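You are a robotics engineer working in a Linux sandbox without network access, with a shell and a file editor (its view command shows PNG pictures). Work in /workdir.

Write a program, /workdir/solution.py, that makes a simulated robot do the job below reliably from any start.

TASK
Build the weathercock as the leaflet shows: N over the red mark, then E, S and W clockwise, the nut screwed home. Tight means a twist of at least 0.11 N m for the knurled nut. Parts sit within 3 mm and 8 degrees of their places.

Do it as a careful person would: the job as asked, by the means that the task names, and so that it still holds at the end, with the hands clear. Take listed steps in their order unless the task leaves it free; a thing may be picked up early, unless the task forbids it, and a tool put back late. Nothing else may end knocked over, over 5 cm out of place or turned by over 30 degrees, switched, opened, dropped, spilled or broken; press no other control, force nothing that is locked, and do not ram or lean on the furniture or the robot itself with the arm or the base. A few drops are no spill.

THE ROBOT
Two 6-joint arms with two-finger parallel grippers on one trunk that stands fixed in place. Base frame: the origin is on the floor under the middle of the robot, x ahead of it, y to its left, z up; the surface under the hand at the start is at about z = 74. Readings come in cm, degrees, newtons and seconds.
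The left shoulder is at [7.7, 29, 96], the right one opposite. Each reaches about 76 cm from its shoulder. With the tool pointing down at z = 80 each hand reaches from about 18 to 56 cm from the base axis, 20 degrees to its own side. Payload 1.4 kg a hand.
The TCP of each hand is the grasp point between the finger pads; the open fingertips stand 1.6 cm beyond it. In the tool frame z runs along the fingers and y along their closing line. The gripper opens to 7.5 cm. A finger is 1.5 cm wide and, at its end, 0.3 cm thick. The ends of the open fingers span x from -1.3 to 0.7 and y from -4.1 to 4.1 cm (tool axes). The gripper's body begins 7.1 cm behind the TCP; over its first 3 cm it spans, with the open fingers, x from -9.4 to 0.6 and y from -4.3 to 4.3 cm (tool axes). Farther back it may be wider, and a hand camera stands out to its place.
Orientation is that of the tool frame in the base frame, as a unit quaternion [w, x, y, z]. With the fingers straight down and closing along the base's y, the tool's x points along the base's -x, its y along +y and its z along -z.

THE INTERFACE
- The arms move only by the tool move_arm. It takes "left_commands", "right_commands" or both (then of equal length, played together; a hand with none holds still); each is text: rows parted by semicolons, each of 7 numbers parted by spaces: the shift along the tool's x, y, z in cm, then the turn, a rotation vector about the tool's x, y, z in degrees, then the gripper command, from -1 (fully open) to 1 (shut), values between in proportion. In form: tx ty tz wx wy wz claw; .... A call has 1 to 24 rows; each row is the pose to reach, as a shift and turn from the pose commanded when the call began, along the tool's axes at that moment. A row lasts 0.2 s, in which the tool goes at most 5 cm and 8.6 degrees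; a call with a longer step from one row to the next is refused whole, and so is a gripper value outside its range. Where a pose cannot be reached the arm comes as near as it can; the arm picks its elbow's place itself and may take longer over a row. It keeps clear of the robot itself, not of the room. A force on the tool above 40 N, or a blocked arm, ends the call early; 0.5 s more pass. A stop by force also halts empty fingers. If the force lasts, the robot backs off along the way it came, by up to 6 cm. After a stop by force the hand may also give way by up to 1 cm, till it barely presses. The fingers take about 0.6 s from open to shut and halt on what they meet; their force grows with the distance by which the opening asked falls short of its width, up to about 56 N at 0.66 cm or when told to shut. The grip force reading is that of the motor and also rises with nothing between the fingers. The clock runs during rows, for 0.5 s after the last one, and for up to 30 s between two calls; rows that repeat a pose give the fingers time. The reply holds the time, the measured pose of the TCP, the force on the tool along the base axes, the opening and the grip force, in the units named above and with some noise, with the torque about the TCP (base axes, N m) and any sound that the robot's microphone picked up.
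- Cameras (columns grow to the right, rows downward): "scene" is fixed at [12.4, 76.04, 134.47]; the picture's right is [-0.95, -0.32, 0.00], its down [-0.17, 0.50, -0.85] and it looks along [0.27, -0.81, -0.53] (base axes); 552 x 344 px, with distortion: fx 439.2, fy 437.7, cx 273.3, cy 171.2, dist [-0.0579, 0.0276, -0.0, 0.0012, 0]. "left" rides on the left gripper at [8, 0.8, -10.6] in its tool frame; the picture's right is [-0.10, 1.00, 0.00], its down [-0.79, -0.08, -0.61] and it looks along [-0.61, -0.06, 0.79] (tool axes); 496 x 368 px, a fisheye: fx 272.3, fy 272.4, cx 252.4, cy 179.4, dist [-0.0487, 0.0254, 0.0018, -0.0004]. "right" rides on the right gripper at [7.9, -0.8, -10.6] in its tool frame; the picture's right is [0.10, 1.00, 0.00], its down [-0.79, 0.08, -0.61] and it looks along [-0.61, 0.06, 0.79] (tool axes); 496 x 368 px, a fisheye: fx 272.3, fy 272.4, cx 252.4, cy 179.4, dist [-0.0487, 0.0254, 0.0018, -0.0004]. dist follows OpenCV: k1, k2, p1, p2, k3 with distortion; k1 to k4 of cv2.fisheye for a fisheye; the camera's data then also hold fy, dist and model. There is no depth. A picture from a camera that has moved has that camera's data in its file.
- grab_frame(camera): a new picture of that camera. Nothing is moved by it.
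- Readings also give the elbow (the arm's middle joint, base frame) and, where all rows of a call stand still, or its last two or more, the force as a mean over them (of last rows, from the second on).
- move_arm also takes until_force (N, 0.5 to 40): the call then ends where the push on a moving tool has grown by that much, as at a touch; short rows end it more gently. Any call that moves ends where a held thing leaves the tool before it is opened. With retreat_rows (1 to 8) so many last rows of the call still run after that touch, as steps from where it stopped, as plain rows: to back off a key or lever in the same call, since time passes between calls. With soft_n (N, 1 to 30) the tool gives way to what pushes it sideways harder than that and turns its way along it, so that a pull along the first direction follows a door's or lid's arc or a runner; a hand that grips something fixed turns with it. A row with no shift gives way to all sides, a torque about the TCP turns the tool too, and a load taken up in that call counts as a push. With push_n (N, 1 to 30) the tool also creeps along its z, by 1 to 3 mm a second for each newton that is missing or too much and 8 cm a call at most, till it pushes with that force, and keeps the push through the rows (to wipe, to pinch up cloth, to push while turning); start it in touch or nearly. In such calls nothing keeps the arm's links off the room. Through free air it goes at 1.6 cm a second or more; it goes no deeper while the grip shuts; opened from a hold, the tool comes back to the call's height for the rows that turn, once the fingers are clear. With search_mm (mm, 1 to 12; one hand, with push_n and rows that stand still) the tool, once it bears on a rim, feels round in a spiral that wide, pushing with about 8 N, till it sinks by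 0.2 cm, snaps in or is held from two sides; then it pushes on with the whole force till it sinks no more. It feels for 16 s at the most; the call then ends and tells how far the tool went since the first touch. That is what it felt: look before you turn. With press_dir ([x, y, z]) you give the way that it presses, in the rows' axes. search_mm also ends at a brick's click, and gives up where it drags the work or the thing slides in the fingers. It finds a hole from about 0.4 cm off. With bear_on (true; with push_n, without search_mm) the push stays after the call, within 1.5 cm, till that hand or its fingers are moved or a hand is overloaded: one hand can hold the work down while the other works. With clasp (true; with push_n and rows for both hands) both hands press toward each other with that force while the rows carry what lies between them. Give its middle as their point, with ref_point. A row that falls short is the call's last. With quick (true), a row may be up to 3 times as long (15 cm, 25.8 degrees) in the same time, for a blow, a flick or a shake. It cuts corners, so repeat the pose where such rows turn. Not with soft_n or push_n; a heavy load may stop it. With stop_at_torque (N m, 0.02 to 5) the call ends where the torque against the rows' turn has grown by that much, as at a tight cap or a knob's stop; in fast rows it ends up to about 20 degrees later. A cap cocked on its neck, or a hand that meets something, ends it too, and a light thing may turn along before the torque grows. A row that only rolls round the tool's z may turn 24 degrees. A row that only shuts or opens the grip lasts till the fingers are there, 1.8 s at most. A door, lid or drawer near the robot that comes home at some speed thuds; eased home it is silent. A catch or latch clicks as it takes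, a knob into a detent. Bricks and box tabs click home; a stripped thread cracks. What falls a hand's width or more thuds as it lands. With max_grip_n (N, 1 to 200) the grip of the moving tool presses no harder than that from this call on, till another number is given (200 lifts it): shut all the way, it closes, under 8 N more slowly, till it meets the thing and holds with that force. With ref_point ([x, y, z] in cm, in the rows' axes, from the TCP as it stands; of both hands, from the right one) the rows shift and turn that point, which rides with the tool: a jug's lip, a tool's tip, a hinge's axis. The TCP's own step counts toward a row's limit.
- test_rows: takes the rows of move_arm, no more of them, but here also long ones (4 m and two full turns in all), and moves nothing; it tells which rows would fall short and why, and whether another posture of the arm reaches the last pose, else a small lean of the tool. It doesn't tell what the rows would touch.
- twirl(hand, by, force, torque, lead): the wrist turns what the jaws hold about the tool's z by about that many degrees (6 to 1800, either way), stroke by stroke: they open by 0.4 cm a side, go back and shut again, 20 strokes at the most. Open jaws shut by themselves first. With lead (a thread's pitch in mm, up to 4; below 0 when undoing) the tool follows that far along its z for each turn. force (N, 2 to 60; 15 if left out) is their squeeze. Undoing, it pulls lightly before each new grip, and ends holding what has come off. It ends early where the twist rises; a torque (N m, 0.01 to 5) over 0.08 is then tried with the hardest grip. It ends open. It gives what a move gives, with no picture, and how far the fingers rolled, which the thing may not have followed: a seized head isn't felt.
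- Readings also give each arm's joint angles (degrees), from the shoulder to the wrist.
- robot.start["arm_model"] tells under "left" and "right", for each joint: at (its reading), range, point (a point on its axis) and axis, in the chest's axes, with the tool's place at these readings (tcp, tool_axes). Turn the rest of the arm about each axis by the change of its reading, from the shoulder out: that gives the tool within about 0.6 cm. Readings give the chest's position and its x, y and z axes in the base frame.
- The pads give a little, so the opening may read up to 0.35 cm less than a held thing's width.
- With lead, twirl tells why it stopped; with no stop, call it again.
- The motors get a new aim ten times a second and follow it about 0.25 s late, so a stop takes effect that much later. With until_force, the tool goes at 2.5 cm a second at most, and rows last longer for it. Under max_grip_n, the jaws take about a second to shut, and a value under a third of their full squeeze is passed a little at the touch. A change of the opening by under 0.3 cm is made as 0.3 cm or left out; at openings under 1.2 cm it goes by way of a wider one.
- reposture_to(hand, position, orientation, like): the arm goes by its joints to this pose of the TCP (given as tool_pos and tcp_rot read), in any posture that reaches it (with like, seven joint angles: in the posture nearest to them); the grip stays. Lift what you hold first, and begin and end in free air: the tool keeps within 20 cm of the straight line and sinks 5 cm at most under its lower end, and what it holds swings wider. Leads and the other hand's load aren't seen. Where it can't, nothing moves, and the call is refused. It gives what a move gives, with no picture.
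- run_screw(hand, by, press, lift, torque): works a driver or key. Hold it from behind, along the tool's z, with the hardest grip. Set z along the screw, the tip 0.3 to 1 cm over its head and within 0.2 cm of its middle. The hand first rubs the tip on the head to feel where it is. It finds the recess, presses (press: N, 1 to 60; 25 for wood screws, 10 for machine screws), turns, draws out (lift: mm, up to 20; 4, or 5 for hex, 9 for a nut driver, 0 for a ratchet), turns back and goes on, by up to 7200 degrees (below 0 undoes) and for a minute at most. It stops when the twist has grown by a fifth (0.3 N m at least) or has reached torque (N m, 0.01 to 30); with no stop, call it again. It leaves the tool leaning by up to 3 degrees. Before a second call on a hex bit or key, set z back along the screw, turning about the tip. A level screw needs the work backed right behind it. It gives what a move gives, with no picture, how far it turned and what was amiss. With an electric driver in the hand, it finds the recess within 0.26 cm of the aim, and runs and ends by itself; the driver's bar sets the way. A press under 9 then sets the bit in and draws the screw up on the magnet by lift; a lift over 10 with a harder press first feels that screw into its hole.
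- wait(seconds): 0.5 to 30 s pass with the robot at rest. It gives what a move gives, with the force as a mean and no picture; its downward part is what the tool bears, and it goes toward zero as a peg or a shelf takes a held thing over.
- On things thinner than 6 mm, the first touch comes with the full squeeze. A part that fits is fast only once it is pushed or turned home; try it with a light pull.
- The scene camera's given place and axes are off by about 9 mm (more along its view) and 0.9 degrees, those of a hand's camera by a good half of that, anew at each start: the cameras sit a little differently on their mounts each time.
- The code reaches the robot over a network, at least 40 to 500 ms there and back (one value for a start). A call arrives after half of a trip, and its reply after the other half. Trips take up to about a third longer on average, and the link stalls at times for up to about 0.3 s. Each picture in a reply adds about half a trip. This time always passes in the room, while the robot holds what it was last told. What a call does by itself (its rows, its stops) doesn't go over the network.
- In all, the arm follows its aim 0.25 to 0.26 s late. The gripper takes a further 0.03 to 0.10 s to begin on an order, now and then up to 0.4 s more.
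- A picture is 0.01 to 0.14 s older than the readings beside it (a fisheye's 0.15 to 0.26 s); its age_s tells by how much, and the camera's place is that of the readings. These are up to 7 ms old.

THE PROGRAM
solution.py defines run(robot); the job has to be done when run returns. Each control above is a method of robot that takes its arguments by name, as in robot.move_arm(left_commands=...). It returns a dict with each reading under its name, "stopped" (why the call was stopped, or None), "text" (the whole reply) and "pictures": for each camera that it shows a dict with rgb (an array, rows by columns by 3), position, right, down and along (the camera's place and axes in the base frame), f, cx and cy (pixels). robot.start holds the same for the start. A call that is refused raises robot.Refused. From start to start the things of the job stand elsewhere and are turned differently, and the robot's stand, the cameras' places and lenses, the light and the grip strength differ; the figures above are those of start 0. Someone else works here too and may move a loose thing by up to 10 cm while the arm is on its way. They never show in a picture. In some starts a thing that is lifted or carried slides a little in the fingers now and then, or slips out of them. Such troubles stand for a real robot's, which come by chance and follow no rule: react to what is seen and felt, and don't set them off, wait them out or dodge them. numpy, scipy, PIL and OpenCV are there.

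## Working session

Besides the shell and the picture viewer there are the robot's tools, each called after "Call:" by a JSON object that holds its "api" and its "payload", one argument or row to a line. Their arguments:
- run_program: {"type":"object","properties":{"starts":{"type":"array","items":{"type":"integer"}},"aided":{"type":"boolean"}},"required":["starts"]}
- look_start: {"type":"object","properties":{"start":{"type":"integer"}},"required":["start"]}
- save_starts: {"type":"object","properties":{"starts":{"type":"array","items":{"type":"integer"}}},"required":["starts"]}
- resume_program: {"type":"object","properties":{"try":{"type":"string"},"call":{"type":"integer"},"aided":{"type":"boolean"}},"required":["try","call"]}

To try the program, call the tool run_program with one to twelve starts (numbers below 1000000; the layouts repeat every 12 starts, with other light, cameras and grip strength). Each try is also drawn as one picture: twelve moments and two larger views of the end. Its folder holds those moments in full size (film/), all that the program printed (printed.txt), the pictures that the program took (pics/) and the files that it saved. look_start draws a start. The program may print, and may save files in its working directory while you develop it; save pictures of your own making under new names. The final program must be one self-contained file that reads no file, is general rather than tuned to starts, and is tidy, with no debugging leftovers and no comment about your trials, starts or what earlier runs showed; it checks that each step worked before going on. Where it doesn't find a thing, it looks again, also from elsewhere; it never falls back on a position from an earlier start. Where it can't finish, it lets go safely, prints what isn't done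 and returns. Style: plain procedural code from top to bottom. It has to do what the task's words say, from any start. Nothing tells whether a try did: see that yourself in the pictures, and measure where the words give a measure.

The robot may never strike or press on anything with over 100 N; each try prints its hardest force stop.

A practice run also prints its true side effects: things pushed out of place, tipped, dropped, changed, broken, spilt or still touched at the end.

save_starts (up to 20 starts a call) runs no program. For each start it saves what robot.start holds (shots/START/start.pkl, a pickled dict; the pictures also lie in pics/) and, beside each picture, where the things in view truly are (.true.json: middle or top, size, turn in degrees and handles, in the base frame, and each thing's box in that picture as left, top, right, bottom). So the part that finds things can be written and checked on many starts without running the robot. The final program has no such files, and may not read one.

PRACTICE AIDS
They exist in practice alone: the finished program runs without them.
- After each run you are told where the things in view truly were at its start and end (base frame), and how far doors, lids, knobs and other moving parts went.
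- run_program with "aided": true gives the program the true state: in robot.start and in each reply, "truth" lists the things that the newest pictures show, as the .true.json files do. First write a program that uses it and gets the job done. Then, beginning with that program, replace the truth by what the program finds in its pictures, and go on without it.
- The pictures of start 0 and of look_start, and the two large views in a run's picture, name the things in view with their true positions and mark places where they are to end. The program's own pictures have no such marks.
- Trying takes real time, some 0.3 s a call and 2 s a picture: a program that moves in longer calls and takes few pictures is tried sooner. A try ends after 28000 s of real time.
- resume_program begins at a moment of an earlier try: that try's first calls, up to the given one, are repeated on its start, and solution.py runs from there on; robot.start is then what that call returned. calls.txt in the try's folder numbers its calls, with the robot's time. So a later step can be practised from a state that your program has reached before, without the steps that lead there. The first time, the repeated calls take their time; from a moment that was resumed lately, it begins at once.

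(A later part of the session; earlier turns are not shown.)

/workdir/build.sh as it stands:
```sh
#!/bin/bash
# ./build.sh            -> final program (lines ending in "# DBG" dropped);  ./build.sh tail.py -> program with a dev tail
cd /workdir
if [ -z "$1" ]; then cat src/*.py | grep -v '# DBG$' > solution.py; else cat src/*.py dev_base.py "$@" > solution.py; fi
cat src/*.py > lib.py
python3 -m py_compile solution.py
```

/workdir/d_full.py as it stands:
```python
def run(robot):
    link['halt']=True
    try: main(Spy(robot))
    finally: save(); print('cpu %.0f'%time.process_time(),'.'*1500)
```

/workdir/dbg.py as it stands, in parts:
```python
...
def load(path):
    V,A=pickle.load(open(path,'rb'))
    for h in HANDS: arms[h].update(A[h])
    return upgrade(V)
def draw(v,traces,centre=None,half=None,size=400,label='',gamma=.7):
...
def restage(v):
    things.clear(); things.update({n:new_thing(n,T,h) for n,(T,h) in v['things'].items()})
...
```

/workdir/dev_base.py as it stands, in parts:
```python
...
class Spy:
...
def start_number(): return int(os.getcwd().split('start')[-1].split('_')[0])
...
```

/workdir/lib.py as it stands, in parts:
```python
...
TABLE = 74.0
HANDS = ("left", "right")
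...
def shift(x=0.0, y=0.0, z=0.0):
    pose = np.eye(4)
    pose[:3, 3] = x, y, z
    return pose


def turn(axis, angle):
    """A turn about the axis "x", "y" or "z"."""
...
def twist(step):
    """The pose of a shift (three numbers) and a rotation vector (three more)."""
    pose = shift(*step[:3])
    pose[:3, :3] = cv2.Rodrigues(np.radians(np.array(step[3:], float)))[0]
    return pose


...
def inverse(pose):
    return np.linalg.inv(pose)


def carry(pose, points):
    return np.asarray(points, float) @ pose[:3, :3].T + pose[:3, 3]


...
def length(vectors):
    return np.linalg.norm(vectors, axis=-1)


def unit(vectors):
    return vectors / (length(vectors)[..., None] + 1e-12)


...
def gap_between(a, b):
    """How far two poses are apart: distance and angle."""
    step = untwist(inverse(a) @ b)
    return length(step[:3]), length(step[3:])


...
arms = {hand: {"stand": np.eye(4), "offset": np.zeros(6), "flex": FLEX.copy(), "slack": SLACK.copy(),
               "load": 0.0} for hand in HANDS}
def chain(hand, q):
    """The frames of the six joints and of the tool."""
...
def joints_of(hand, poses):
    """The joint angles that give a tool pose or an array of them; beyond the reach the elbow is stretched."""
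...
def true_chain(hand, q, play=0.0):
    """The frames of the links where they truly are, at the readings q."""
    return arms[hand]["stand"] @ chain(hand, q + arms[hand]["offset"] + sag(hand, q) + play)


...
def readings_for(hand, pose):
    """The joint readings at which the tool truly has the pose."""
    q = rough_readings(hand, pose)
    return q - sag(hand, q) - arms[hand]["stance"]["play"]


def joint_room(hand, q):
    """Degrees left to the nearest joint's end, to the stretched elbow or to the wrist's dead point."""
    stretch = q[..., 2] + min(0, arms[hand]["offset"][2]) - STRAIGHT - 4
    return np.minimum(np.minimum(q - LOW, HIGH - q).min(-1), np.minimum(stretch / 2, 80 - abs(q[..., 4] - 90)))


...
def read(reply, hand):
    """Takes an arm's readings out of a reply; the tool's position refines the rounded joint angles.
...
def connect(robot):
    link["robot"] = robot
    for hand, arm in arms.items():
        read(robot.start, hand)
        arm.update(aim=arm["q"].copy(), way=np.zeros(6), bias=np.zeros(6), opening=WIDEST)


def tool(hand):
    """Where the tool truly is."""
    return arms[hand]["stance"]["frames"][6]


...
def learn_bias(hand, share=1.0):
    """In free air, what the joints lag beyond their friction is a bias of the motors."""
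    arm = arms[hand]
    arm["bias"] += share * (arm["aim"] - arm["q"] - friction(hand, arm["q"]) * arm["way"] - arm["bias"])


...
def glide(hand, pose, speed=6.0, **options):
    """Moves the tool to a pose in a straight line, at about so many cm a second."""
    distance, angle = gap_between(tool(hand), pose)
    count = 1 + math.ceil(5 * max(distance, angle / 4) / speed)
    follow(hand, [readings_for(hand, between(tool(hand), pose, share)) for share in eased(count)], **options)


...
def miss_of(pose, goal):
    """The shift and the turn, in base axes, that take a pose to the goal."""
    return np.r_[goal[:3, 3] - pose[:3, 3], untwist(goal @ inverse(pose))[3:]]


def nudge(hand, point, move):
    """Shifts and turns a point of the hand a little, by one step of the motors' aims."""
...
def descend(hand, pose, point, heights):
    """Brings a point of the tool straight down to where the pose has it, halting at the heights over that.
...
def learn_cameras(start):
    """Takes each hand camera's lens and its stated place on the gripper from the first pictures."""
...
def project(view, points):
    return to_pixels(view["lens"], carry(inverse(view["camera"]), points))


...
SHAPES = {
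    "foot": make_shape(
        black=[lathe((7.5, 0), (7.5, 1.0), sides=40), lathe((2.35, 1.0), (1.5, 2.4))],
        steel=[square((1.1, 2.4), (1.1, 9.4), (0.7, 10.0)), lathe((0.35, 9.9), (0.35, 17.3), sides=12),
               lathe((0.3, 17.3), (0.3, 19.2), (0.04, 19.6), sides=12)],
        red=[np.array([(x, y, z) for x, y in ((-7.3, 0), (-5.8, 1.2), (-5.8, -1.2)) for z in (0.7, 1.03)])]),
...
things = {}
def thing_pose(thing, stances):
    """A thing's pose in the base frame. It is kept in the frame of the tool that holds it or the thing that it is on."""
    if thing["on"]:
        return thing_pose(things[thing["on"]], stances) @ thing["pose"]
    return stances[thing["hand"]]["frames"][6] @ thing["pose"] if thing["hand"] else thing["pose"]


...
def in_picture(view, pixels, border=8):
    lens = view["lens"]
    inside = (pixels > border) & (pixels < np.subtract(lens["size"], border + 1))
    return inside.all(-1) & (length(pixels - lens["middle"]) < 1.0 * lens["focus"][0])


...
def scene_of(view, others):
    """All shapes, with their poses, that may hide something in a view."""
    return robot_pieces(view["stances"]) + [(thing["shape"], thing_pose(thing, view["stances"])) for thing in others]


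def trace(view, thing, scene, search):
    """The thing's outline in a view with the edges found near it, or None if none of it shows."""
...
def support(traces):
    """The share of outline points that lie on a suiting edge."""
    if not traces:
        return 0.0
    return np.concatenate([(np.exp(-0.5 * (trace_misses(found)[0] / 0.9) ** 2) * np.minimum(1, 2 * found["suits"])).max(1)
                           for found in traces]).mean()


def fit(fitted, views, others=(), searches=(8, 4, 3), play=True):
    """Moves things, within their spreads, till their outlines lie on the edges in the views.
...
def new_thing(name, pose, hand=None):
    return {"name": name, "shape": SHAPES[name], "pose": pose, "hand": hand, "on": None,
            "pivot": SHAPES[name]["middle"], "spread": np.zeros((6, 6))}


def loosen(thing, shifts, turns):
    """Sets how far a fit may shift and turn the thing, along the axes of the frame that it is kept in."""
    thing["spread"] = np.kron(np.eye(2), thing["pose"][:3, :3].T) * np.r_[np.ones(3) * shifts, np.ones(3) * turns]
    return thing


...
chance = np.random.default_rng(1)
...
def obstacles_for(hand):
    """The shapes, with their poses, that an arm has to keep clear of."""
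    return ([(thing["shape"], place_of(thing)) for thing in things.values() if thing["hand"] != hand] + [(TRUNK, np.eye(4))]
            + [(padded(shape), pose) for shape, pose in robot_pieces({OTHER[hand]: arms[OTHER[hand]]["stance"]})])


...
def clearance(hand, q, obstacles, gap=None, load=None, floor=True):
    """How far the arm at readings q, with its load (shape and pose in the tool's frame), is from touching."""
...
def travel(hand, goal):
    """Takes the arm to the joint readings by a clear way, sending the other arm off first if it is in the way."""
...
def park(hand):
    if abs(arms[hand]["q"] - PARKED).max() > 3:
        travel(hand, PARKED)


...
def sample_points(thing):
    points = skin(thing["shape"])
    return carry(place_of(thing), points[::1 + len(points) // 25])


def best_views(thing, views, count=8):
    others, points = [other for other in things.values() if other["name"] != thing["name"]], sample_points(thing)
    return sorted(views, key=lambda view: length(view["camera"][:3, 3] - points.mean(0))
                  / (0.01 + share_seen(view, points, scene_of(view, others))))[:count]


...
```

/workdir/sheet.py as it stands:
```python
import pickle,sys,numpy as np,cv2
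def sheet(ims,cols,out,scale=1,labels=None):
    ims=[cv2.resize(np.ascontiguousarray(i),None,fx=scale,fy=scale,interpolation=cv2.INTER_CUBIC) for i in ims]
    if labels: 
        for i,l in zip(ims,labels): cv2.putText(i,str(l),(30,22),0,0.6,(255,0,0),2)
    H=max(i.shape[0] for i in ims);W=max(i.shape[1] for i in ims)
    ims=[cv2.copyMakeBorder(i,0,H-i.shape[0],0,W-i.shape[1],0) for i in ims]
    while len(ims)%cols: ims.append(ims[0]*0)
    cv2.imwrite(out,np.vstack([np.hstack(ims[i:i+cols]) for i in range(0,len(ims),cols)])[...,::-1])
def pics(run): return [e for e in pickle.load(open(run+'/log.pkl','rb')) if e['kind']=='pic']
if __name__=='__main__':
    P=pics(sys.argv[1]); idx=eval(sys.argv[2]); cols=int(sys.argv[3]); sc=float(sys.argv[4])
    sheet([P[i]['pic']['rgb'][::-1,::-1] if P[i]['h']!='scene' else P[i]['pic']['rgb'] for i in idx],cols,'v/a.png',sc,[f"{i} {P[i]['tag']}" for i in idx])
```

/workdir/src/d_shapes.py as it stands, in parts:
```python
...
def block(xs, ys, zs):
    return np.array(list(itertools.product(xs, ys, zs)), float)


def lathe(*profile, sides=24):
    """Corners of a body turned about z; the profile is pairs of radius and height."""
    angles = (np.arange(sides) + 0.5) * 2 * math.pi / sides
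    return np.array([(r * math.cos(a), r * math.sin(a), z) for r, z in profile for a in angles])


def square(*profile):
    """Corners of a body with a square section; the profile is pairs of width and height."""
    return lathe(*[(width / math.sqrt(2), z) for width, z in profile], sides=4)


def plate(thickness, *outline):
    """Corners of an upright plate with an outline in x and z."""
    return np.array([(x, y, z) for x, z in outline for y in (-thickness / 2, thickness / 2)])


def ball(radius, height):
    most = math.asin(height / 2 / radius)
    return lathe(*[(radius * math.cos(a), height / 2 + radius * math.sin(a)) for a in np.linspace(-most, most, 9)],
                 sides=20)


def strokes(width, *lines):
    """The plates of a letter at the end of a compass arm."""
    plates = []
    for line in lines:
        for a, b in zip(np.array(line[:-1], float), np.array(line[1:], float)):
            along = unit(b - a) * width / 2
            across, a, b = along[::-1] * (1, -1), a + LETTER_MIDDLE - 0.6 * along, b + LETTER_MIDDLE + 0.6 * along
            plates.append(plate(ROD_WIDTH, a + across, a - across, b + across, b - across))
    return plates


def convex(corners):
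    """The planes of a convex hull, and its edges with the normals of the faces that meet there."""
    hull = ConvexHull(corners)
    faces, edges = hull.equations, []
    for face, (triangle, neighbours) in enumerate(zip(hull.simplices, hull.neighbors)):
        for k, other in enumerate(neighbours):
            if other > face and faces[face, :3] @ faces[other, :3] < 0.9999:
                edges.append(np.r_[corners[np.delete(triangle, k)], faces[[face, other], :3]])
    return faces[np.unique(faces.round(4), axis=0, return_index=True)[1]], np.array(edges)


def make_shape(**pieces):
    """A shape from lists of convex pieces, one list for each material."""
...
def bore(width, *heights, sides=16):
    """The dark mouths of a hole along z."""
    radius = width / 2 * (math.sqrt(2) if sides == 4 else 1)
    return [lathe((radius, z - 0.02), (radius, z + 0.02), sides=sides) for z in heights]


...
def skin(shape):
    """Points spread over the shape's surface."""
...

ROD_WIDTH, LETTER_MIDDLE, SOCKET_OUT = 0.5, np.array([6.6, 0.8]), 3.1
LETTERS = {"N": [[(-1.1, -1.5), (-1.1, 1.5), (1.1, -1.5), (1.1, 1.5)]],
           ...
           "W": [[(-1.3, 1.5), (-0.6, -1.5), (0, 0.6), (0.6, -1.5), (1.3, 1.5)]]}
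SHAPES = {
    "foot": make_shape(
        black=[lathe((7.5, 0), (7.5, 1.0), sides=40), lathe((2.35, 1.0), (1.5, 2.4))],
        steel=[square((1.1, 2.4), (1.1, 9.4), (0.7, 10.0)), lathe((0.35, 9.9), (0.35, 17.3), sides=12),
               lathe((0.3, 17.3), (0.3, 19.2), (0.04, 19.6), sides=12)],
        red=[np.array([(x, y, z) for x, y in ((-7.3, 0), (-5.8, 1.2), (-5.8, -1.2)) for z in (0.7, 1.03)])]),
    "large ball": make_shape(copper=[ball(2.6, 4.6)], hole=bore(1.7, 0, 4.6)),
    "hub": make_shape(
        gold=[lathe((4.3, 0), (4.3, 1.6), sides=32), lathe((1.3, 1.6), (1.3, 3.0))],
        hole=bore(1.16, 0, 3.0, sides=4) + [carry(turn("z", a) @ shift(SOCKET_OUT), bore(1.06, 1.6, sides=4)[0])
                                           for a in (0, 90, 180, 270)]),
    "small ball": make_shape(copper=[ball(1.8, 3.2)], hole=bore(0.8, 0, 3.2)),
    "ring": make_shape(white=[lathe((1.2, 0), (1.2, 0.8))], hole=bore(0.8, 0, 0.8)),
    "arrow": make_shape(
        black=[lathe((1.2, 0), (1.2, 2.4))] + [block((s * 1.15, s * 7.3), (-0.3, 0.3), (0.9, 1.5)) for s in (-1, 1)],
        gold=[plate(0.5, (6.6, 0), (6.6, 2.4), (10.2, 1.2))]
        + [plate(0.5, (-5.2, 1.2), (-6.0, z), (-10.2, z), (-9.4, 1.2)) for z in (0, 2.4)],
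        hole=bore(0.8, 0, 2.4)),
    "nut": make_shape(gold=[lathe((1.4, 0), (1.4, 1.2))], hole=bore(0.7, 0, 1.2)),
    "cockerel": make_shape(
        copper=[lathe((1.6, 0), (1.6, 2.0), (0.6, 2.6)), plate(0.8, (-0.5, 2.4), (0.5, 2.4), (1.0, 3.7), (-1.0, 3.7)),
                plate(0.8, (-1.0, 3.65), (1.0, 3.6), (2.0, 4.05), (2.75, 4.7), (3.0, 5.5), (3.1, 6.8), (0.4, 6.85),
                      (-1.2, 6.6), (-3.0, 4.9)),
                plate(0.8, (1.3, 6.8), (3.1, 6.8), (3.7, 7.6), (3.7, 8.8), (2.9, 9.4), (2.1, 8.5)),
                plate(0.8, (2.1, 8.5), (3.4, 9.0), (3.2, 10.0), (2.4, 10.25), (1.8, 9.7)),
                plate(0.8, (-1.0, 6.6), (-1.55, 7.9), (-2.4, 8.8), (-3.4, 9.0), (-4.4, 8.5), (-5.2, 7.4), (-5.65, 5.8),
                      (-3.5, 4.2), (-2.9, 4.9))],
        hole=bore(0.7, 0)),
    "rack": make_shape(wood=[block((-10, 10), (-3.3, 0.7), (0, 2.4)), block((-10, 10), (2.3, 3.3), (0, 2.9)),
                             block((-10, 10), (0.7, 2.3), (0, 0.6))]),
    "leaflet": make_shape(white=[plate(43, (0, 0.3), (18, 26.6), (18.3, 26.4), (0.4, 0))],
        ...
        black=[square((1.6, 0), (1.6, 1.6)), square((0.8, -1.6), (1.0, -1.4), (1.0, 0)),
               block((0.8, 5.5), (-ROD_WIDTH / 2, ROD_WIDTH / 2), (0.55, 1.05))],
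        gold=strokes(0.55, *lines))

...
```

```bash
cd /workdir; python3 - <<'EOF'
import re
s=open('src/d_shapes.py').read()
a=s.index('def strokes('); b=s.index('def convex(')
s=s[:a]+'''def strokes(*lines):
    """The plates of a letter at the end of a compass arm; its lines have square ends and bevelled corners."""
    plates = []
    for line in lines:
        points = np.array(line, float) + (6.7, 0.8)
        along = 0.27 * unit(np.diff(points, axis=0))
        points[[0, -1]] += -along[0], along[-1]
        across = np.vstack([along, along[-1]])[:, ::-1] * (1, -1)
        plates += [plate(0.42, a + own, a - own, b + own, b - own, b + following, b - following)
                   for a, b, own, following in zip(points, points[1:], across, across[1:])]
    return plates


'''+s[b:]
a=s.index('ROD_WIDTH, LETTER'); b=s.index('SHAPES = {')
s=s[:a]+'''SOCKET_OUT = 3.1
LETTERS = {"N": [[(-1.1, -1.5), (-1.1, 1.5), (1.1, -1.5), (1.1, 1.5)]],
           "E": [[(1.1, 1.5), (-1.1, 1.5), (-1.1, -1.5), (1.1, -1.5)], [(-1.1, 0), (0.55, 0)]],
           "S": [[(1.1, 1.15), (0.66, 1.5), (-0.66, 1.5), (-1.1, 1.15), (-1.1, 0.45), (-0.66, 0), (0.66, 0),
                  (1.1, -0.45), (1.1, -1.15), (0.66, -1.5), (-0.66, -1.5), (-1.1, -1.15)]],
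           "W": [[(-1.35, 1.5), (-0.67, -1.5), (0, 0.75), (0.67, -1.5), (1.35, 1.5)]]}
'''+s[b:]
s=s.replace('''               block((0.8, 5.5), (-ROD_WIDTH / 2, ROD_WIDTH / 2), (0.55, 1.05))],
        gold=strokes(0.55, *lines))''','''               block((0.8, 5.55), (-0.275, 0.275), (0.525, 1.075))],
        gold=strokes(*lines))''')
open('src/d_shapes.py','w').write(s)
EOF
./build.sh d_full.py
cat > t23.py <<'EOF'
from dbg import *
import sys
def hub(p): return make_shape(gold=[lathe((p['R'],0),(p['R'],p['h']),sides=32),lathe((p['r'],p['h']),(p['r'],3.0))],
  hole=bore(p['hw'],0,3.0,sides=4)+[carry(turn('z',a)@shift(p['out']),bore(p['sw'],p['h'],sides=4)[0]) for a in (0,90,180,270)])
def foot(p): return make_shape(black=[lathe((p['R'],0),(p['R'],p['h']),sides=40),lathe((p['r0'],p['h']),(p['r1'],p['h2']))],
  steel=[square((p['sq'],2.4),(p['sq'],p['z1']),(.7,10.0)),lathe((p['rr'],9.9),(p['rr'],17.3),sides=12),lathe((p['rt'],17.3),(p['rt'],p['z2']),(p['tip'],19.6),sides=12)],
  red=[np.array([(x,y,z) for x,y in ((-p['a'],0),(-p['b'],p['c']),(-p['b'],-p['c'])) for z in (.7,p['h']+.03)])])
def bl(p): return make_shape(copper=[ball(p['r'],p['h'])],hole=bore(p['hw'],0,p['h']))
def cyl(m): return lambda p: make_shape(**{m:[lathe((p['r'],0),(p['r'],p['h']))],'hole':bore(p['hw'],0,p['h'])})
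def arrow(p): return make_shape(black=[lathe((p['r'],0),(p['r'],2.4))]+[block((s*1.15,s*p['l']),(-p['w'],p['w']),(1.2-p['w'],1.2+p['w'])) for s in (-1,1)],
  gold=[plate(p['t'],(p['a'],1.2-p['hh']),(p['a'],1.2+p['hh']),(10.2,1.2))]+[plate(p['t'],(-p['b'],1.2),(-p['c'],z),(-10.2,z),(-p['d'],1.2)) for z in (1.2-p['th'],1.2+p['th'])],hole=bore(p['hw'],0,2.4))
JOBS={'hub':(hub,dict(h=1.6,r=1.3,hw=1.16,out=3.1,sw=1.06),dict(R=4.3)),
 'foot':(foot,dict(h=1.,r0=2.35,r1=1.5,h2=2.4,sq=1.1,z1=9.4,rr=.35,rt=.3,z2=19.2,tip=.1,a=7.3,b=5.8,c=1.2),dict(R=7.5)),
 'large ball':(bl,dict(r=2.6,hw=1.7),dict(h=4.6)),'small ball':(bl,dict(r=1.8,hw=.8),dict(h=3.2)),
 'nut':(cyl('gold'),dict(h=1.2,hw=.7),dict(r=1.4)),'ring':(cyl('white'),dict(h=.8,hw=.8),dict(r=1.2)),
 'arrow':(arrow,dict(r=1.2,l=7.3,w=.3,t=.5,a=6.6,hh=1.2,b=5.2,c=6.,d=9.4,th=1.2,hw=.8),{})}
VV=[load(f'runs/028_start{s}/views.pkl') for s in (1,3,5,8,10,11,12)]
for name,(build,p,fixed) in JOBS.items():
  cases=[]
  for V in VV:
    mine=[]
    for i,v in enumerate(V[:-1]):
        restage(V[max(i+1,26)]); later=dict(things); restage(V[max(i,26)]); t=things[name]
        if t['pose'][2,3]<-100: continue
        if later[name]['hand']==t['hand']: t['pose']=later[name]['pose']
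        P=thing_pose(t,v['stances']); e=carry(inverse(P),v['camera'][:3,3])-t['pivot']
        if length(e)<(30 if name in('foot','arrow') else 22):
            f=trace(v,t,scene_of(v,things.values()),3)
            if f and len(f['points'])>50 and support([f])>.45: mine.append((v,P,[x for x in things.values() if x is not t]))
    cases+=mine[::1+len(mine)//10]
  poses=[c[1] for c in cases]
  def score(p,keep=False):
    sh=build({**p,**fixed}); out=[]
    for k,(v,P,others) in enumerate(cases):
        t={**new_thing(name,poses[k]),'shape':sh}; fit([loosen(t,.3,2)],[v],others,(4,3) if keep else (3,),play=False); out.append(t['support'])
        if keep: poses[k]=t['pose']
    return np.mean(out)
  print(name,len(cases),'%.3f'%score(p,True),flush=True)
  for f in (1,1,.7):
    for key in p:
        d=f*.07; y=[score({**p,key:p[key]+k*d}) for k in (-1,0,1)]
        cur=y[0]+y[2]-2*y[1]; p[key]+=d*(np.clip((y[0]-y[2])/2/cur,-1.5,1.5) if cur<0 else np.argmax(y)-1)
    print('  %.3f'%score(p,True),{k:round(float(x),2) for k,x in p.items()},flush=True)
EOF
time python3 t23.py
```

```text
hub 52 0.770
  0.793 {'h': 1.59, 'r': 1.3, 'hw': 1.09, 'out': 3.07, 'sw': 0.96}
  0.796 {'h': 1.58, 'r': 1.3, 'hw': 1.16, 'out': 3.06, 'sw': 0.94}
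  0.798 {'h': 1.58, 'r': 1.31, 'hw': 1.12, 'out': 3.05, 'sw': 0.95}
foot 65 0.856
  0.875 {'h': 1.1, 'r0': 2.46, 'r1': 1.56, 'h2': 2.37, 'sq': 1.09, 'z1': 9.33, 'rr': 0.36, 'rt': 0.31, 'z2': 19.27, 'tip': 0.02, 'a': 7.26, 'b': 5.87, 'c': 1.22}
  0.877 {'h': 1.1, 'r0': 2.52, 'r1': 1.49, 'h2': 2.28, 'sq': 1.09, 'z1': 9.36, 'rr': 0.36, 'rt': 0.31, 'z2': 19.2, 'tip': 0.03, 'a': 7.19, 'b': 5.95, 'c': 1.15}
  0.879 {'h': 1.13, 'r0': 2.45, 'r1': 1.49, 'h2': 2.28, 'sq': 1.1, 'z1': 9.34, 'rr': 0.37, 'rt': 0.32, 'z2': 19.2, 'tip': -0.02, 'a': 7.14, 'b': 5.92, 'c': 1.15}
large ball 56 0.697
  0.756 {'r': 2.71, 'hw': 1.64}
  0.772 {'r': 2.81, 'hw': 1.75}
  0.781 {'r': 2.81, 'hw': 1.72}
small ball 26 0.863
  0.892 {'r': 1.85, 'hw': 0.81}
  0.897 {'r': 1.87, 'hw': 0.83}
  0.900 {'r': 1.89, 'hw': 0.84}
nut 19 0.913
  0.923 {'h': 1.18, 'hw': 0.8}
  0.925 {'h': 1.18, 'hw': 0.79}
  0.927 {'h': 1.18, 'hw': 0.79}
ring 2 0.839
  0.856 {'h': 0.85, 'hw': 0.85}
  0.856 {'h': 0.85, 'hw': 0.86}
  0.843 {'h': 0.92, 'hw': 0.88}
arrow 34 0.821
  0.887 {'r': 1.21, 'l': 7.41, 'w': 0.28, 't': 0.4, 'a': 6.64, 'hh': 1.19, 'b': 5.23, 'c': 6.07, 'd': 9.29, 'th': 1.21, 'hw': 0.86}
  0.900 {'r': 1.2, 'l': 7.34, 'w': 0.28, 't': 0.38, 'a': 6.71, 'hh': 1.16, 'b': 5.16, 'c': 6.18, 'd': 9.22, 'th': 1.21, 'hw': 0.85}
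  0.908 {'r': 1.19, 'l': 7.41, 'w': 0.27, 't': 0.39, 'a': 6.78, 'hh': 1.11, 'b': 5.14, 'c': 6.19, 'd': 9.24, 'th': 1.19, 'hw': 0.85}
real	1m57.798s
user	1m45.101s
sys	0m12.361s
```

```bash
cd /workdir; python3 - <<'EOF'
s=open('src/d_shapes.py').read()
s=s.replace('black=[lathe((7.5, 0), (7.5, 1.0), sides=40), lathe((2.35, 1.0), (1.5, 2.4))]','black=[lathe((7.5, 0), (7.5, 1.1), sides=40), lathe((2.45, 1.1), (1.45, 2.4))]')
s=s.replace('lathe((0.35, 9.9), (0.35, 17.3), sides=12)','lathe((0.365, 9.9), (0.365, 17.3), sides=12)').replace('lathe((0.3, 17.3), (0.3, 19.2), (0.04, 19.6), sides=12)','lathe((0.315, 17.3), (0.315, 19.2), (0.03, 19.6), sides=12)')
s=s.replace('((-7.3, 0), (-5.8, 1.2), (-5.8, -1.2)) for z in (0.7, 1.03)','((-7.2, 0), (-5.9, 1.15), (-5.9, -1.15)) for z in (0.7, 1.13)')
s=s.replace('ball(2.6, 4.6)','ball(2.7, 4.6)').replace('ball(1.8, 3.2)','ball(1.9, 3.2)')
s=s.replace('bore(1.06, 1.6, sides=4)','bore(0.98, 1.6, sides=4)').replace('bore(1.16, 0, 3.0, sides=4)','bore(1.13, 0, 3.0, sides=4)').replace('SOCKET_OUT = 3.1','SOCKET_OUT = 3.08')
s=s.replace('(-0.3, 0.3), (0.9, 1.5)','(-0.275, 0.275), (0.925, 1.475)').replace('s * 7.3','s * 7.4')
s=s.replace('plate(0.5, (6.6, 0), (6.6, 2.4), (10.2, 1.2))','plate(0.4, (6.8, 0.08), (6.8, 2.32), (10.2, 1.2))')
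s=s.replace('plate(0.5, (-5.2, 1.2), (-6.0, z), (-10.2, z), (-9.4, 1.2))','plate(0.4, (-5.15, 1.2), (-6.2, z), (-10.2, z), (-9.2, 1.2))')
s=s.replace('hole=bore(0.7, 0, 1.2)','hole=bore(0.8, 0, 1.2)')
open('src/d_shapes.py','w').write(s)
EOF
./build.sh d_full.py
cat > t24.py <<'EOF'
from dbg import *
ims=[]
def side(name,runs,rx,rz,res,n,plane):
    best=[]
    for run in runs:
        V=load(f'runs/{run}/views.pkl')
        for i,v in enumerate(V[26:-1],26):
            restage(V[i+1]); later=dict(things); restage(v); t=things.get(name)
            if t is None or t['pose'][2,3]<-100: continue
            if later[name]['hand']==t['hand']: t['pose']=later[name]['pose']
            P=thing_pose(t,v['stances']); e=carry(inverse(P),v['camera'][:3,3])-t['pivot']
            k=abs(unit(e)[1]) if plane else length(unit(e)[:2])
            seen=np.mean(in_picture(v,project(v,sample_points(t) if not t['hand'] else carry(P,skin(t['shape'])[::40]))))
            if length(e)<40 and k>.75 and seen>.9 and not t['hand']: best.append((length(e)/k**4,run,i,v,P,e,t,list(things.values())))
    used=set()
    for c,run,i,v,P,e,t,o in sorted(best,key=lambda x:x[0]):
        if run in used or len(used)>=n: continue
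        used.add(run); f=trace(v,t,scene_of(v,o),3); ims.append(draw(v,[f],carry(P,t['pivot']),rx,520,'%s %d'%(run,i)))
side('large ball',['028_start%d'%s for s in (1,3,5,8,10,11,12)],3.6,0,0,3,False)
import glob
side('cockerel',['028_start%d'%s for s in (1,3,5,8,10,11,12)],7,0,0,3,True)
sheet(ims,3,'v/a.png')
EOF
python3 t24.py
```

```text
(no output)
```

View /workdir/v/a.png

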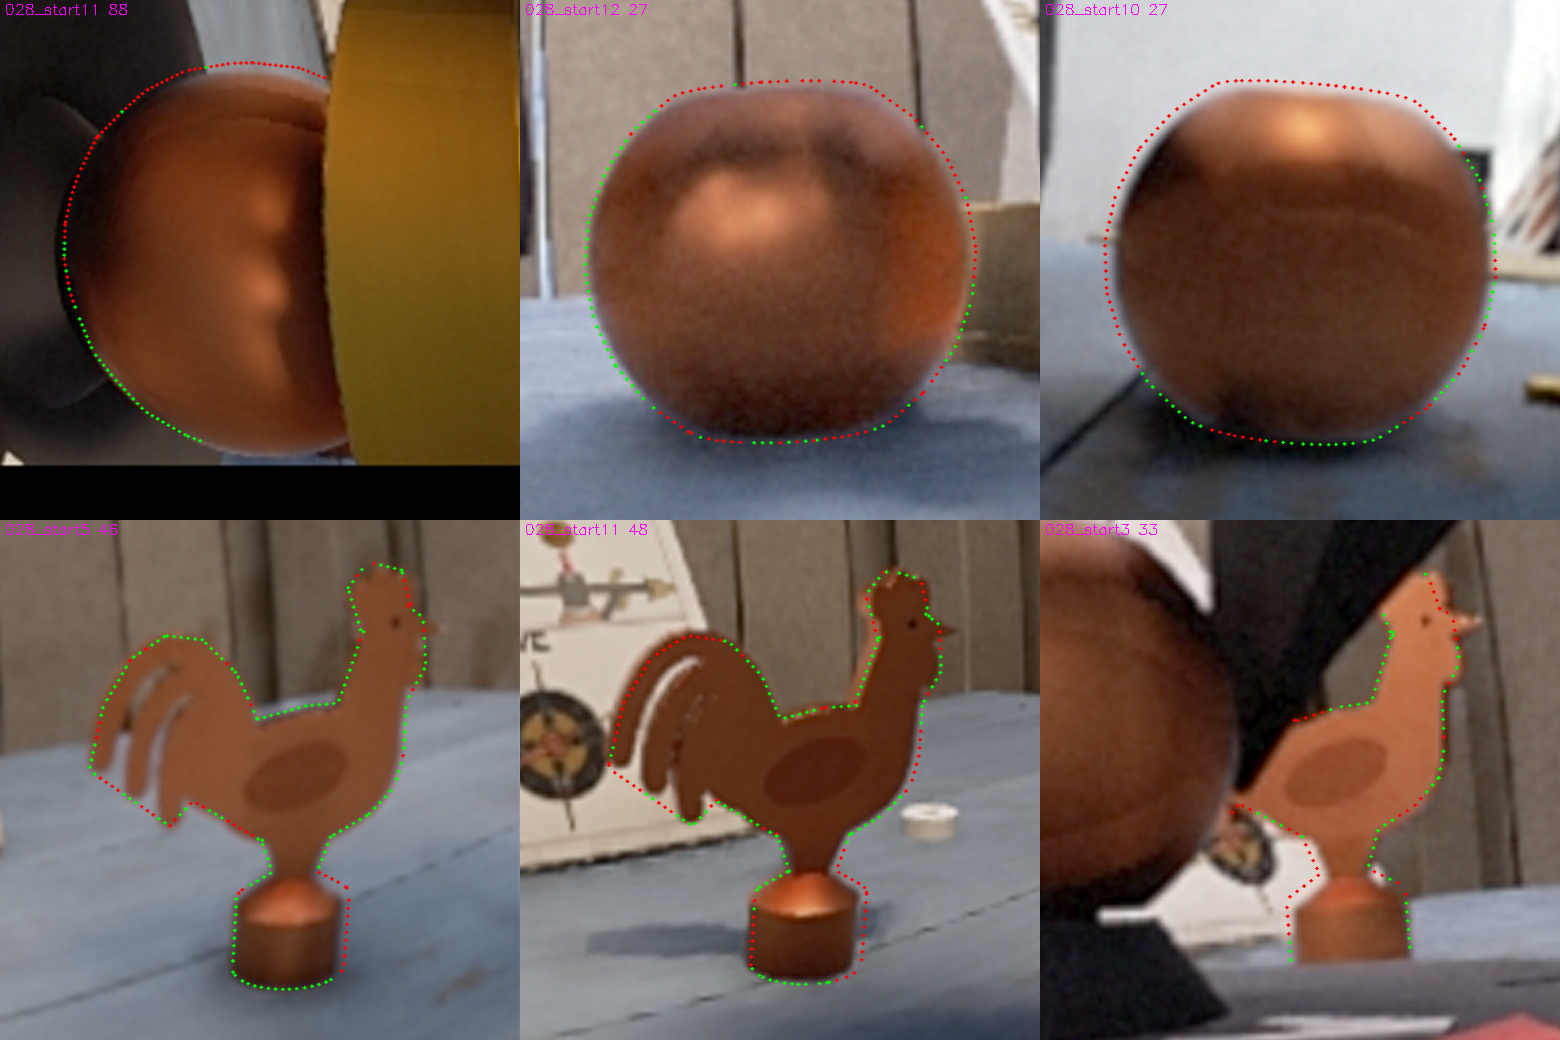

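```bash
cd /workdir; cat > t25.py <<'EOF'
from dbg import *
import sys
def ell(r,c,h):
    most=math.asin(min(1,h/2/c)); return lathe(*[(r*math.cos(a),h/2+c*math.sin(a)) for a in np.linspace(-most,most,11)],sides=20)
def bl(p): return make_shape(copper=[ell(p['r'],p['c'],p['h'])],hole=bore(p['hw'],0,p['h']))
def cock(p):
    t=p['t']; dx=np.array([p['dx'],0,p['dz']])
    return make_shape(copper=[lathe((p['r'],0),(p['r'],p['h']),(p['r2'],p['h2']))]+[x*(p['sx'],t/.8,1)+dx for x in SHAPES['cockerel']['pieces'][1:-1]],hole=bore(.8,0))
JOBS={'large ball':(bl,dict(r=2.6,c=2.55,hw=1.7,h=4.6),{}),'small ball':(bl,dict(r=1.8,c=1.75,hw=.8,h=3.2),{}),
 'cockerel':(cock,dict(r=1.55,h=2.,r2=.6,h2=2.6,t=.8,dx=0.,dz=0.,sx=1.),{})}
VV=[load(f'runs/028_start{s}/views.pkl') for s in (1,3,5,8,10,11,12)]
for name,(build,p,fixed) in JOBS.items():
  cases=[]
  for V in VV:
    restage(V[26]); t=things[name]; P=t['pose']
    vs=[v for i,v in enumerate(V) if i<26 or (not v['things'][name][1] and length(v['things'][name][0][:3,3]-P[:3,3])<.5)]
    for v in vs: v['stances']={h:dict(s) for h,s in v['stances'].items()}
    vs=best_views(t,vs,6); cases.append((vs,P,[x for x in things.values() if x is not t and x['name'] in ('foot','rack','leaflet')]))
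  poses=[c[1] for c in cases]
  def score(p,keep=False):
    sh=build({**p,**fixed}); out=[]
    for k,(vs,P,others) in enumerate(cases):
        t={**new_thing(name,poses[k]),'shape':sh}; fit([loosen(t,.3,(.1,.1,3))],vs,others,(4,3) if keep else (3,),play=False); out.append(t['support'])
        if keep: poses[k]=t['pose']
    return np.mean(out)
  print(name,len(cases),'%.3f'%score(p,True),flush=True)
  for f in (1,1,.7):
    for key in p:
        d=f*(.015 if key=='sx' else .07); y=[score({**p,key:p[key]+k*d}) for k in (-1,0,1)]
        cur=y[0]+y[2]-2*y[1]; p[key]+=d*(np.clip((y[0]-y[2])/2/cur,-1.5,1.5) if cur<0 else np.argmax(y)-1)
    print('  %.3f'%score(p,True),{k:round(float(x),2) for k,x in p.items()},np.array([P[2,3] for P in poses]),flush=True)
EOF
time python3 t25.py
```

```text
large ball 7 0.697
  0.758 {'r': 2.71, 'c': 2.65, 'hw': 1.59, 'h': 4.57} [74.03 74.   73.96 73.96 73.98 73.91 74.02]
  0.778 {'r': 2.63, 'c': 2.68, 'hw': 1.58, 'h': 4.55} [74.05 74.01 73.96 73.97 73.99 74.12 74.04]
  0.781 {'r': 2.65, 'c': 2.65, 'hw': 1.59, 'h': 4.55} [74.05 74.01 73.96 73.96 73.99 74.08 74.04]
small ball 7 0.659
  0.713 {'r': 1.89, 'c': 1.81, 'hw': 0.8, 'h': 3.19} [74.18 74.08 74.15 74.01 73.93 74.18 73.97]
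  0.730 {'r': 1.88, 'c': 1.88, 'hw': 0.81, 'h': 3.16} [74.23 74.07 74.16 74.01 73.94 74.04 73.99]
  0.730 {'r': 1.86, 'c': 1.87, 'hw': 0.81, 'h': 3.17} [74.24 74.13 74.16 73.99 73.94 74.03 74.  ]
cockerel 7 0.637
  0.675 {'r': 1.55, 'h': 1.93, 'r2': 0.53, 'h2': 2.53, 't': 0.91, 'dx': 0.05, 'dz': 0.05, 'sx': 1.0} [74.03 74.14 73.95 73.88 73.92 74.11 73.97]
  0.688 {'r': 1.55, 'h': 1.86, 'r2': 0.54, 'h2': 2.44, 't': 1.01, 'dx': 0.04, 'dz': 0.01, 'sx': 0.99} [74.04 74.16 73.98 73.91 73.94 74.14 74.  ]
  0.688 {'r': 1.56, 'h': 1.81, 'r2': 0.59, 'h2': 2.44, 't': 1.0, 'dx': 0.01, 'dz': 0.03, 'sx': 0.99} [74.05 74.16 73.97 73.9  73.94 74.13 74.  ]
real	0m28.616s
user	0m25.744s
sys	0m2.961s
```

```bash
cd /workdir; python3 - <<'EOF'
s=open('src/d_shapes.py').read()
s=s.replace('ball(2.7, 4.6)], hole=bore(1.7, 0, 4.6)','ball(2.67, 4.6)], hole=bore(1.6, 0, 4.6)').replace('ball(1.9, 3.2)','ball(1.87, 3.2)')
a=s.index('    "cockerel": make_shape('); b=s.index('    "rack": make_shape')
s=s[:a]+'''    "cockerel": make_shape(
        copper=[lathe((1.56, 0), (1.56, 1.8), (0.58, 2.45))] + [plate(1.0, *part) for part in (
            [(-0.5, 2.4), (0.5, 2.4), (1.0, 3.7), (-1.0, 3.7)],
            [(-1.0, 3.65), (1.0, 3.6), (2.0, 4.05), (2.75, 4.7), (3.0, 5.5), (3.1, 6.8), (0.4, 6.85), (-1.2, 6.6), (-3.0, 4.9)],
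            [(1.3, 6.8), (3.1, 6.8), (3.7, 7.6), (3.7, 8.8), (2.9, 9.4), (2.1, 8.5)],
            [(2.1, 8.5), (3.4, 9.0), (3.2, 10.0), (2.4, 10.25), (1.8, 9.7)],
            [(3.6, 8.4), (4.35, 8.6), (3.6, 8.85)],
            [(-1.0, 6.6), (-1.55, 7.9), (-2.4, 8.8), (-3.4, 9.0), (-4.4, 8.5), (-5.2, 7.4), (-5.65, 5.8), (-3.5, 4.2),
             (-2.9, 4.9)])],
        hole=bore(0.8, 0)),
'''+s[b:]
open('src/d_shapes.py','w').write(s)
EOF
./build.sh d_full.py
cat > t26.py <<'EOF'
from dbg import *
def restore(path):
    n,A,T=pickle.load(open('runs/'+path+'.pkl','rb'))
    for h in HANDS: arms[h].update(A[h])
    things.clear(); things.update({k:{'on':None,**t,'shape':SHAPES[k]} for k,t in T.items()})
if __name__=='__main__':
  restore('028_start10/cp_898')
  L=pickle.load(open('runs/028_start10/log.pkl','rb'))
  for e in L:
    if e['n'] in (902,903):
        base=chain('left',e['aims']['left'])[6]
        for row in e['kw']['left_commands'].split(';'):
            r=np.array(row.split(),float); q=joints_of('left',base@twist(r[:6]))-arms['left']['bias']
            c=things['cockerel']; T=true_chain('left',q)[6]
            print(e['n'],q.round(0),T[:3,3],'%.2f'%clearance('left',q,[(c['shape'],c['pose'])],2.4,floor=False),end=' | ' if 0 else '\n')
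  print(c['pose'][:3,3],arms['left']['bias'], arms['left']['flex'])
EOF
python3 t26.py | tail -20
```

```text
902 [ 37.  15. 127. -18. 120.  18.] [45.39  9.78 88.7 ] 8.00
902 [ 40.  16. 126. -20. 121.  19.] [45.    7.11 89.34] 8.00
902 [ 44.  17. 126. -23. 123.  19.] [44.43  4.63 89.94] 6.43
902 [ 47.  18. 125. -25. 124.  19.] [43.75  2.37 90.51] 5.29
902 [ 49.  18. 125. -27. 125.  20.] [43.    0.38 91.02] 5.62
902 [ 52.  19. 124. -29. 126.  20.] [42.25 -1.32 91.47] 6.03
902 [ 54.  19. 124. -31. 127.  20.] [41.55 -2.72 91.85] 6.34
902 [ 55.  20. 124. -32. 128.  21.] [40.96 -3.82 92.15] 6.57
902 [ 56.  20. 124. -33. 128.  21.] [40.5  -4.6  92.36] 6.73
902 [ 57.  20. 123. -33. 129.  21.] [40.21 -5.06 92.49] 6.82
902 [ 57.  20. 123. -33. 129.  21.] [40.11 -5.22 92.54] 6.85
902 [ 57.  21. 125. -32. 128.  21.] [39.36 -4.9  90.93] 5.58
903 [ 58.  22. 125. -32. 127.  22.] [38.65 -5.01 89.36] 3.73
903 [ 59.  24. 126. -32. 127.  23.] [37.57 -5.06 87.12] 2.81
903 [ 60.  27. 127. -32. 127.  25.] [36.32 -4.98 84.69] 1.56
903 [ 61.  29. 128. -32. 126.  26.] [35.15 -4.77 82.57] 0.61
903 [ 62.  30. 129. -32. 126.  27.] [34.32 -4.56 81.14] 0.57
903 [ 62.  31. 129. -32. 126.  28.] [34.02 -4.47 80.64] 0.56
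903 [ 62.  31. 129. -32. 126.  28.] [34.02 -4.47 80.64] 0.56
[39.04 -6.15 74.02] [-0.02 -0.08  0.1   0.02  0.13  0.12] [0.   0.04 0.05 0.37 0.89 0.03]
```

```bash
cd /workdir; python3 - <<'EOF'
from dbg import *
import re,glob
out=[]
for s in (1,3,5,7,10,11,12):
    L=pickle.load(open(f'runs/028_start{s}/log.pkl','rb')); txt=open(f'runs/028_start{s}/printed.txt').read().split('\n'); name=None
    for line in txt:
        m=re.match(r'  \[\d+\] ([\w ]+) ([lr]) seat[^>]*$',line)
        if m: name=m.groups()
        m=re.match(r'  \[(\d+)\] over',line)
        if m and name:
            h={'l':'left','r':'right'}[name[1]]; q=np.array(L[int(m.group(1))-1]['reply'][h+'_joint angles'])[[0,1,3,4,5,6]]
            if name[0] in 'NESW' or s==10: out.append((name[0],h,q))
            name=None
for o in out: print(o)
pickle.dump(out,open('v/postures.pkl','wb'))
EOF
cat > d_a.py <<'EOF'
def err(hand,pose): return (tool(hand)[:3,3]-pose[:3,3])
def run(robot):
    robot=Spy(robot); connect(robot); learn_cameras(robot.start)
    s=start_number(); P=pickle.load(open('/workdir/v/postures.pkl','rb'))
    global LEAST_STEP
    L0=LEAST_STEP.copy(); res=[]
    things['unknown']=new_thing('unknown',shift(0,0,TABLE))
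    things['unknown']['shape']=make_shape(white=[block((17,100),(-70,70),(0,5.5)),block((50,62),(-8,20),(0,19.7)),plate(70,(69,0),(88,27),(100,0))])
    for k in range(2):
        name,hand,q=P[(2*s+k)%len(P)]
        q=q.copy()
        for sw in (0,-15,-30,-45,-60,-75):
            qq=q+(sw,0,0,0,0,0); pose=shift(0,0,5)@true_chain(hand,qq)[6]; qq=readings_for(hand,pose)
            if clearance(hand,qq,obstacles_for(hand)[:2])>3.5 and joint_room(hand,qq)>4: break
        else: print('skip'); continue
        travel(hand,readings_for(hand,shift(0,0,2)@pose)); base=pose
        for rep in range(3):
            for m in 'AHBC':
                pose=shift(*chance.uniform(-.15,.15,2),0)@base; t0=LOG[-1]['reply']['time']; n0=robot.n
                if m in 'AH':
                    LEAST_STEP=L0*(1 if m=='A' else .5)
                    descend(hand,pose,np.zeros(3),(2.0,1.2,0.6,0.25)); e1=err(hand,pose); descend(hand,pose,np.zeros(3),[0.0])
                else:
                    for h in (1.6,.9,.5,.25):
                        glide(hand,shift(0,0,h)@pose,3.0)
                        if h>.4: learn_bias(hand,.5)
                    if m=='B':
                        for _ in range(5):
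                            miss=miss_of(tool(hand),shift(0,0,.25)@pose)
                            if length(miss[:2])<.04: break
                            nudge(hand,tool(hand)[:3,3],miss*(1,1,0,.3,.3,.3)-(0,0,.02,0,0,0))
                        e1=err(hand,pose); nudge(hand,tool(hand)[:3,3],miss_of(tool(hand),pose)*(1,1,1,0,0,0))
                    else: e1=err(hand,pose); glide(hand,pose,3.0)
                res.append((name,hand,m,e1,err(hand,pose),gap_between(tool(hand),pose)[1],robot.n-n0,LOG[-1]['reply']['time']-t0))
        park(hand)
    pickle.dump(res,open('res.pkl','wb'))
EOF
./build.sh d_a.py
```

```text
('N', 'right', array([ 16.6,  66.3,  98. , -76.8,  25.4,  95.5]))
('E', 'right', array([ 53.4,  69.7,  82.4, -59.2, 142.3, -84.8]))
('N', 'right', array([ 33.6,  72.5,  78.3, -67.6,  53.5,  90.9]))
('E', 'left', array([ 14.3,  28.9, 108.5, -12.6,  99.9,   9.6]))
('large ball', 'right', array([34.9, 24.5, 95.3, -1.2, 96.2,  1.6]))
('hub', 'left', array([28.6, 29.4, 75.9, 26. , 79.1, -9.9]))
('N', 'right', array([ 23. ,  44.1,  79.5,  24.6,  41.3, -51.5]))
('E', 'left', array([ 15.4,  55.7,  57.7,  57.6,  62.1, 105.1]))
('S', 'left', array([ 11.5,  74.8,  71.9, -59.5,  27. ,  91.7]))
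('W', 'right', array([ 16.9,  49. ,  75.4,  22.3,  32.6, -52.6]))
('small ball', 'right', array([32. , 28.4, 87.6,  8.3, 86.1, -3.4]))
('ring', 'left', array([30.5, 25.7, 91.1,  8.8, 87. ,  0.2]))
('arrow', 'right', array([ 28. ,  42.9,  55.9,  43.5,  66.2, -32.9]))
('nut', 'right', array([33.5, 28.9, 86.5, 10.4, 92.3,  1.7]))
('N', 'right', array([ 29.7,  68. ,  93.3, -78.8,  41.3,  94.5]))
('E', 'left', array([ 14.5,  54.1,  51.6,  72.7,  93. , 107.3]))
('S', 'left', array([ -0.4,  65.7,  87.6, -60. ,  21.3,  84.9]))
('W', 'right', array([ 26.2,  54.7,  71.7,   0.7,  33.4, -32.7]))
('N', 'right', array([ 14.3,  41.1,  86.5,  35.8,  53. , 108.9]))
('E', 'right', array([ 50.5,  62.9,  97.6, -71.9, 141.5, -89.7]))
```

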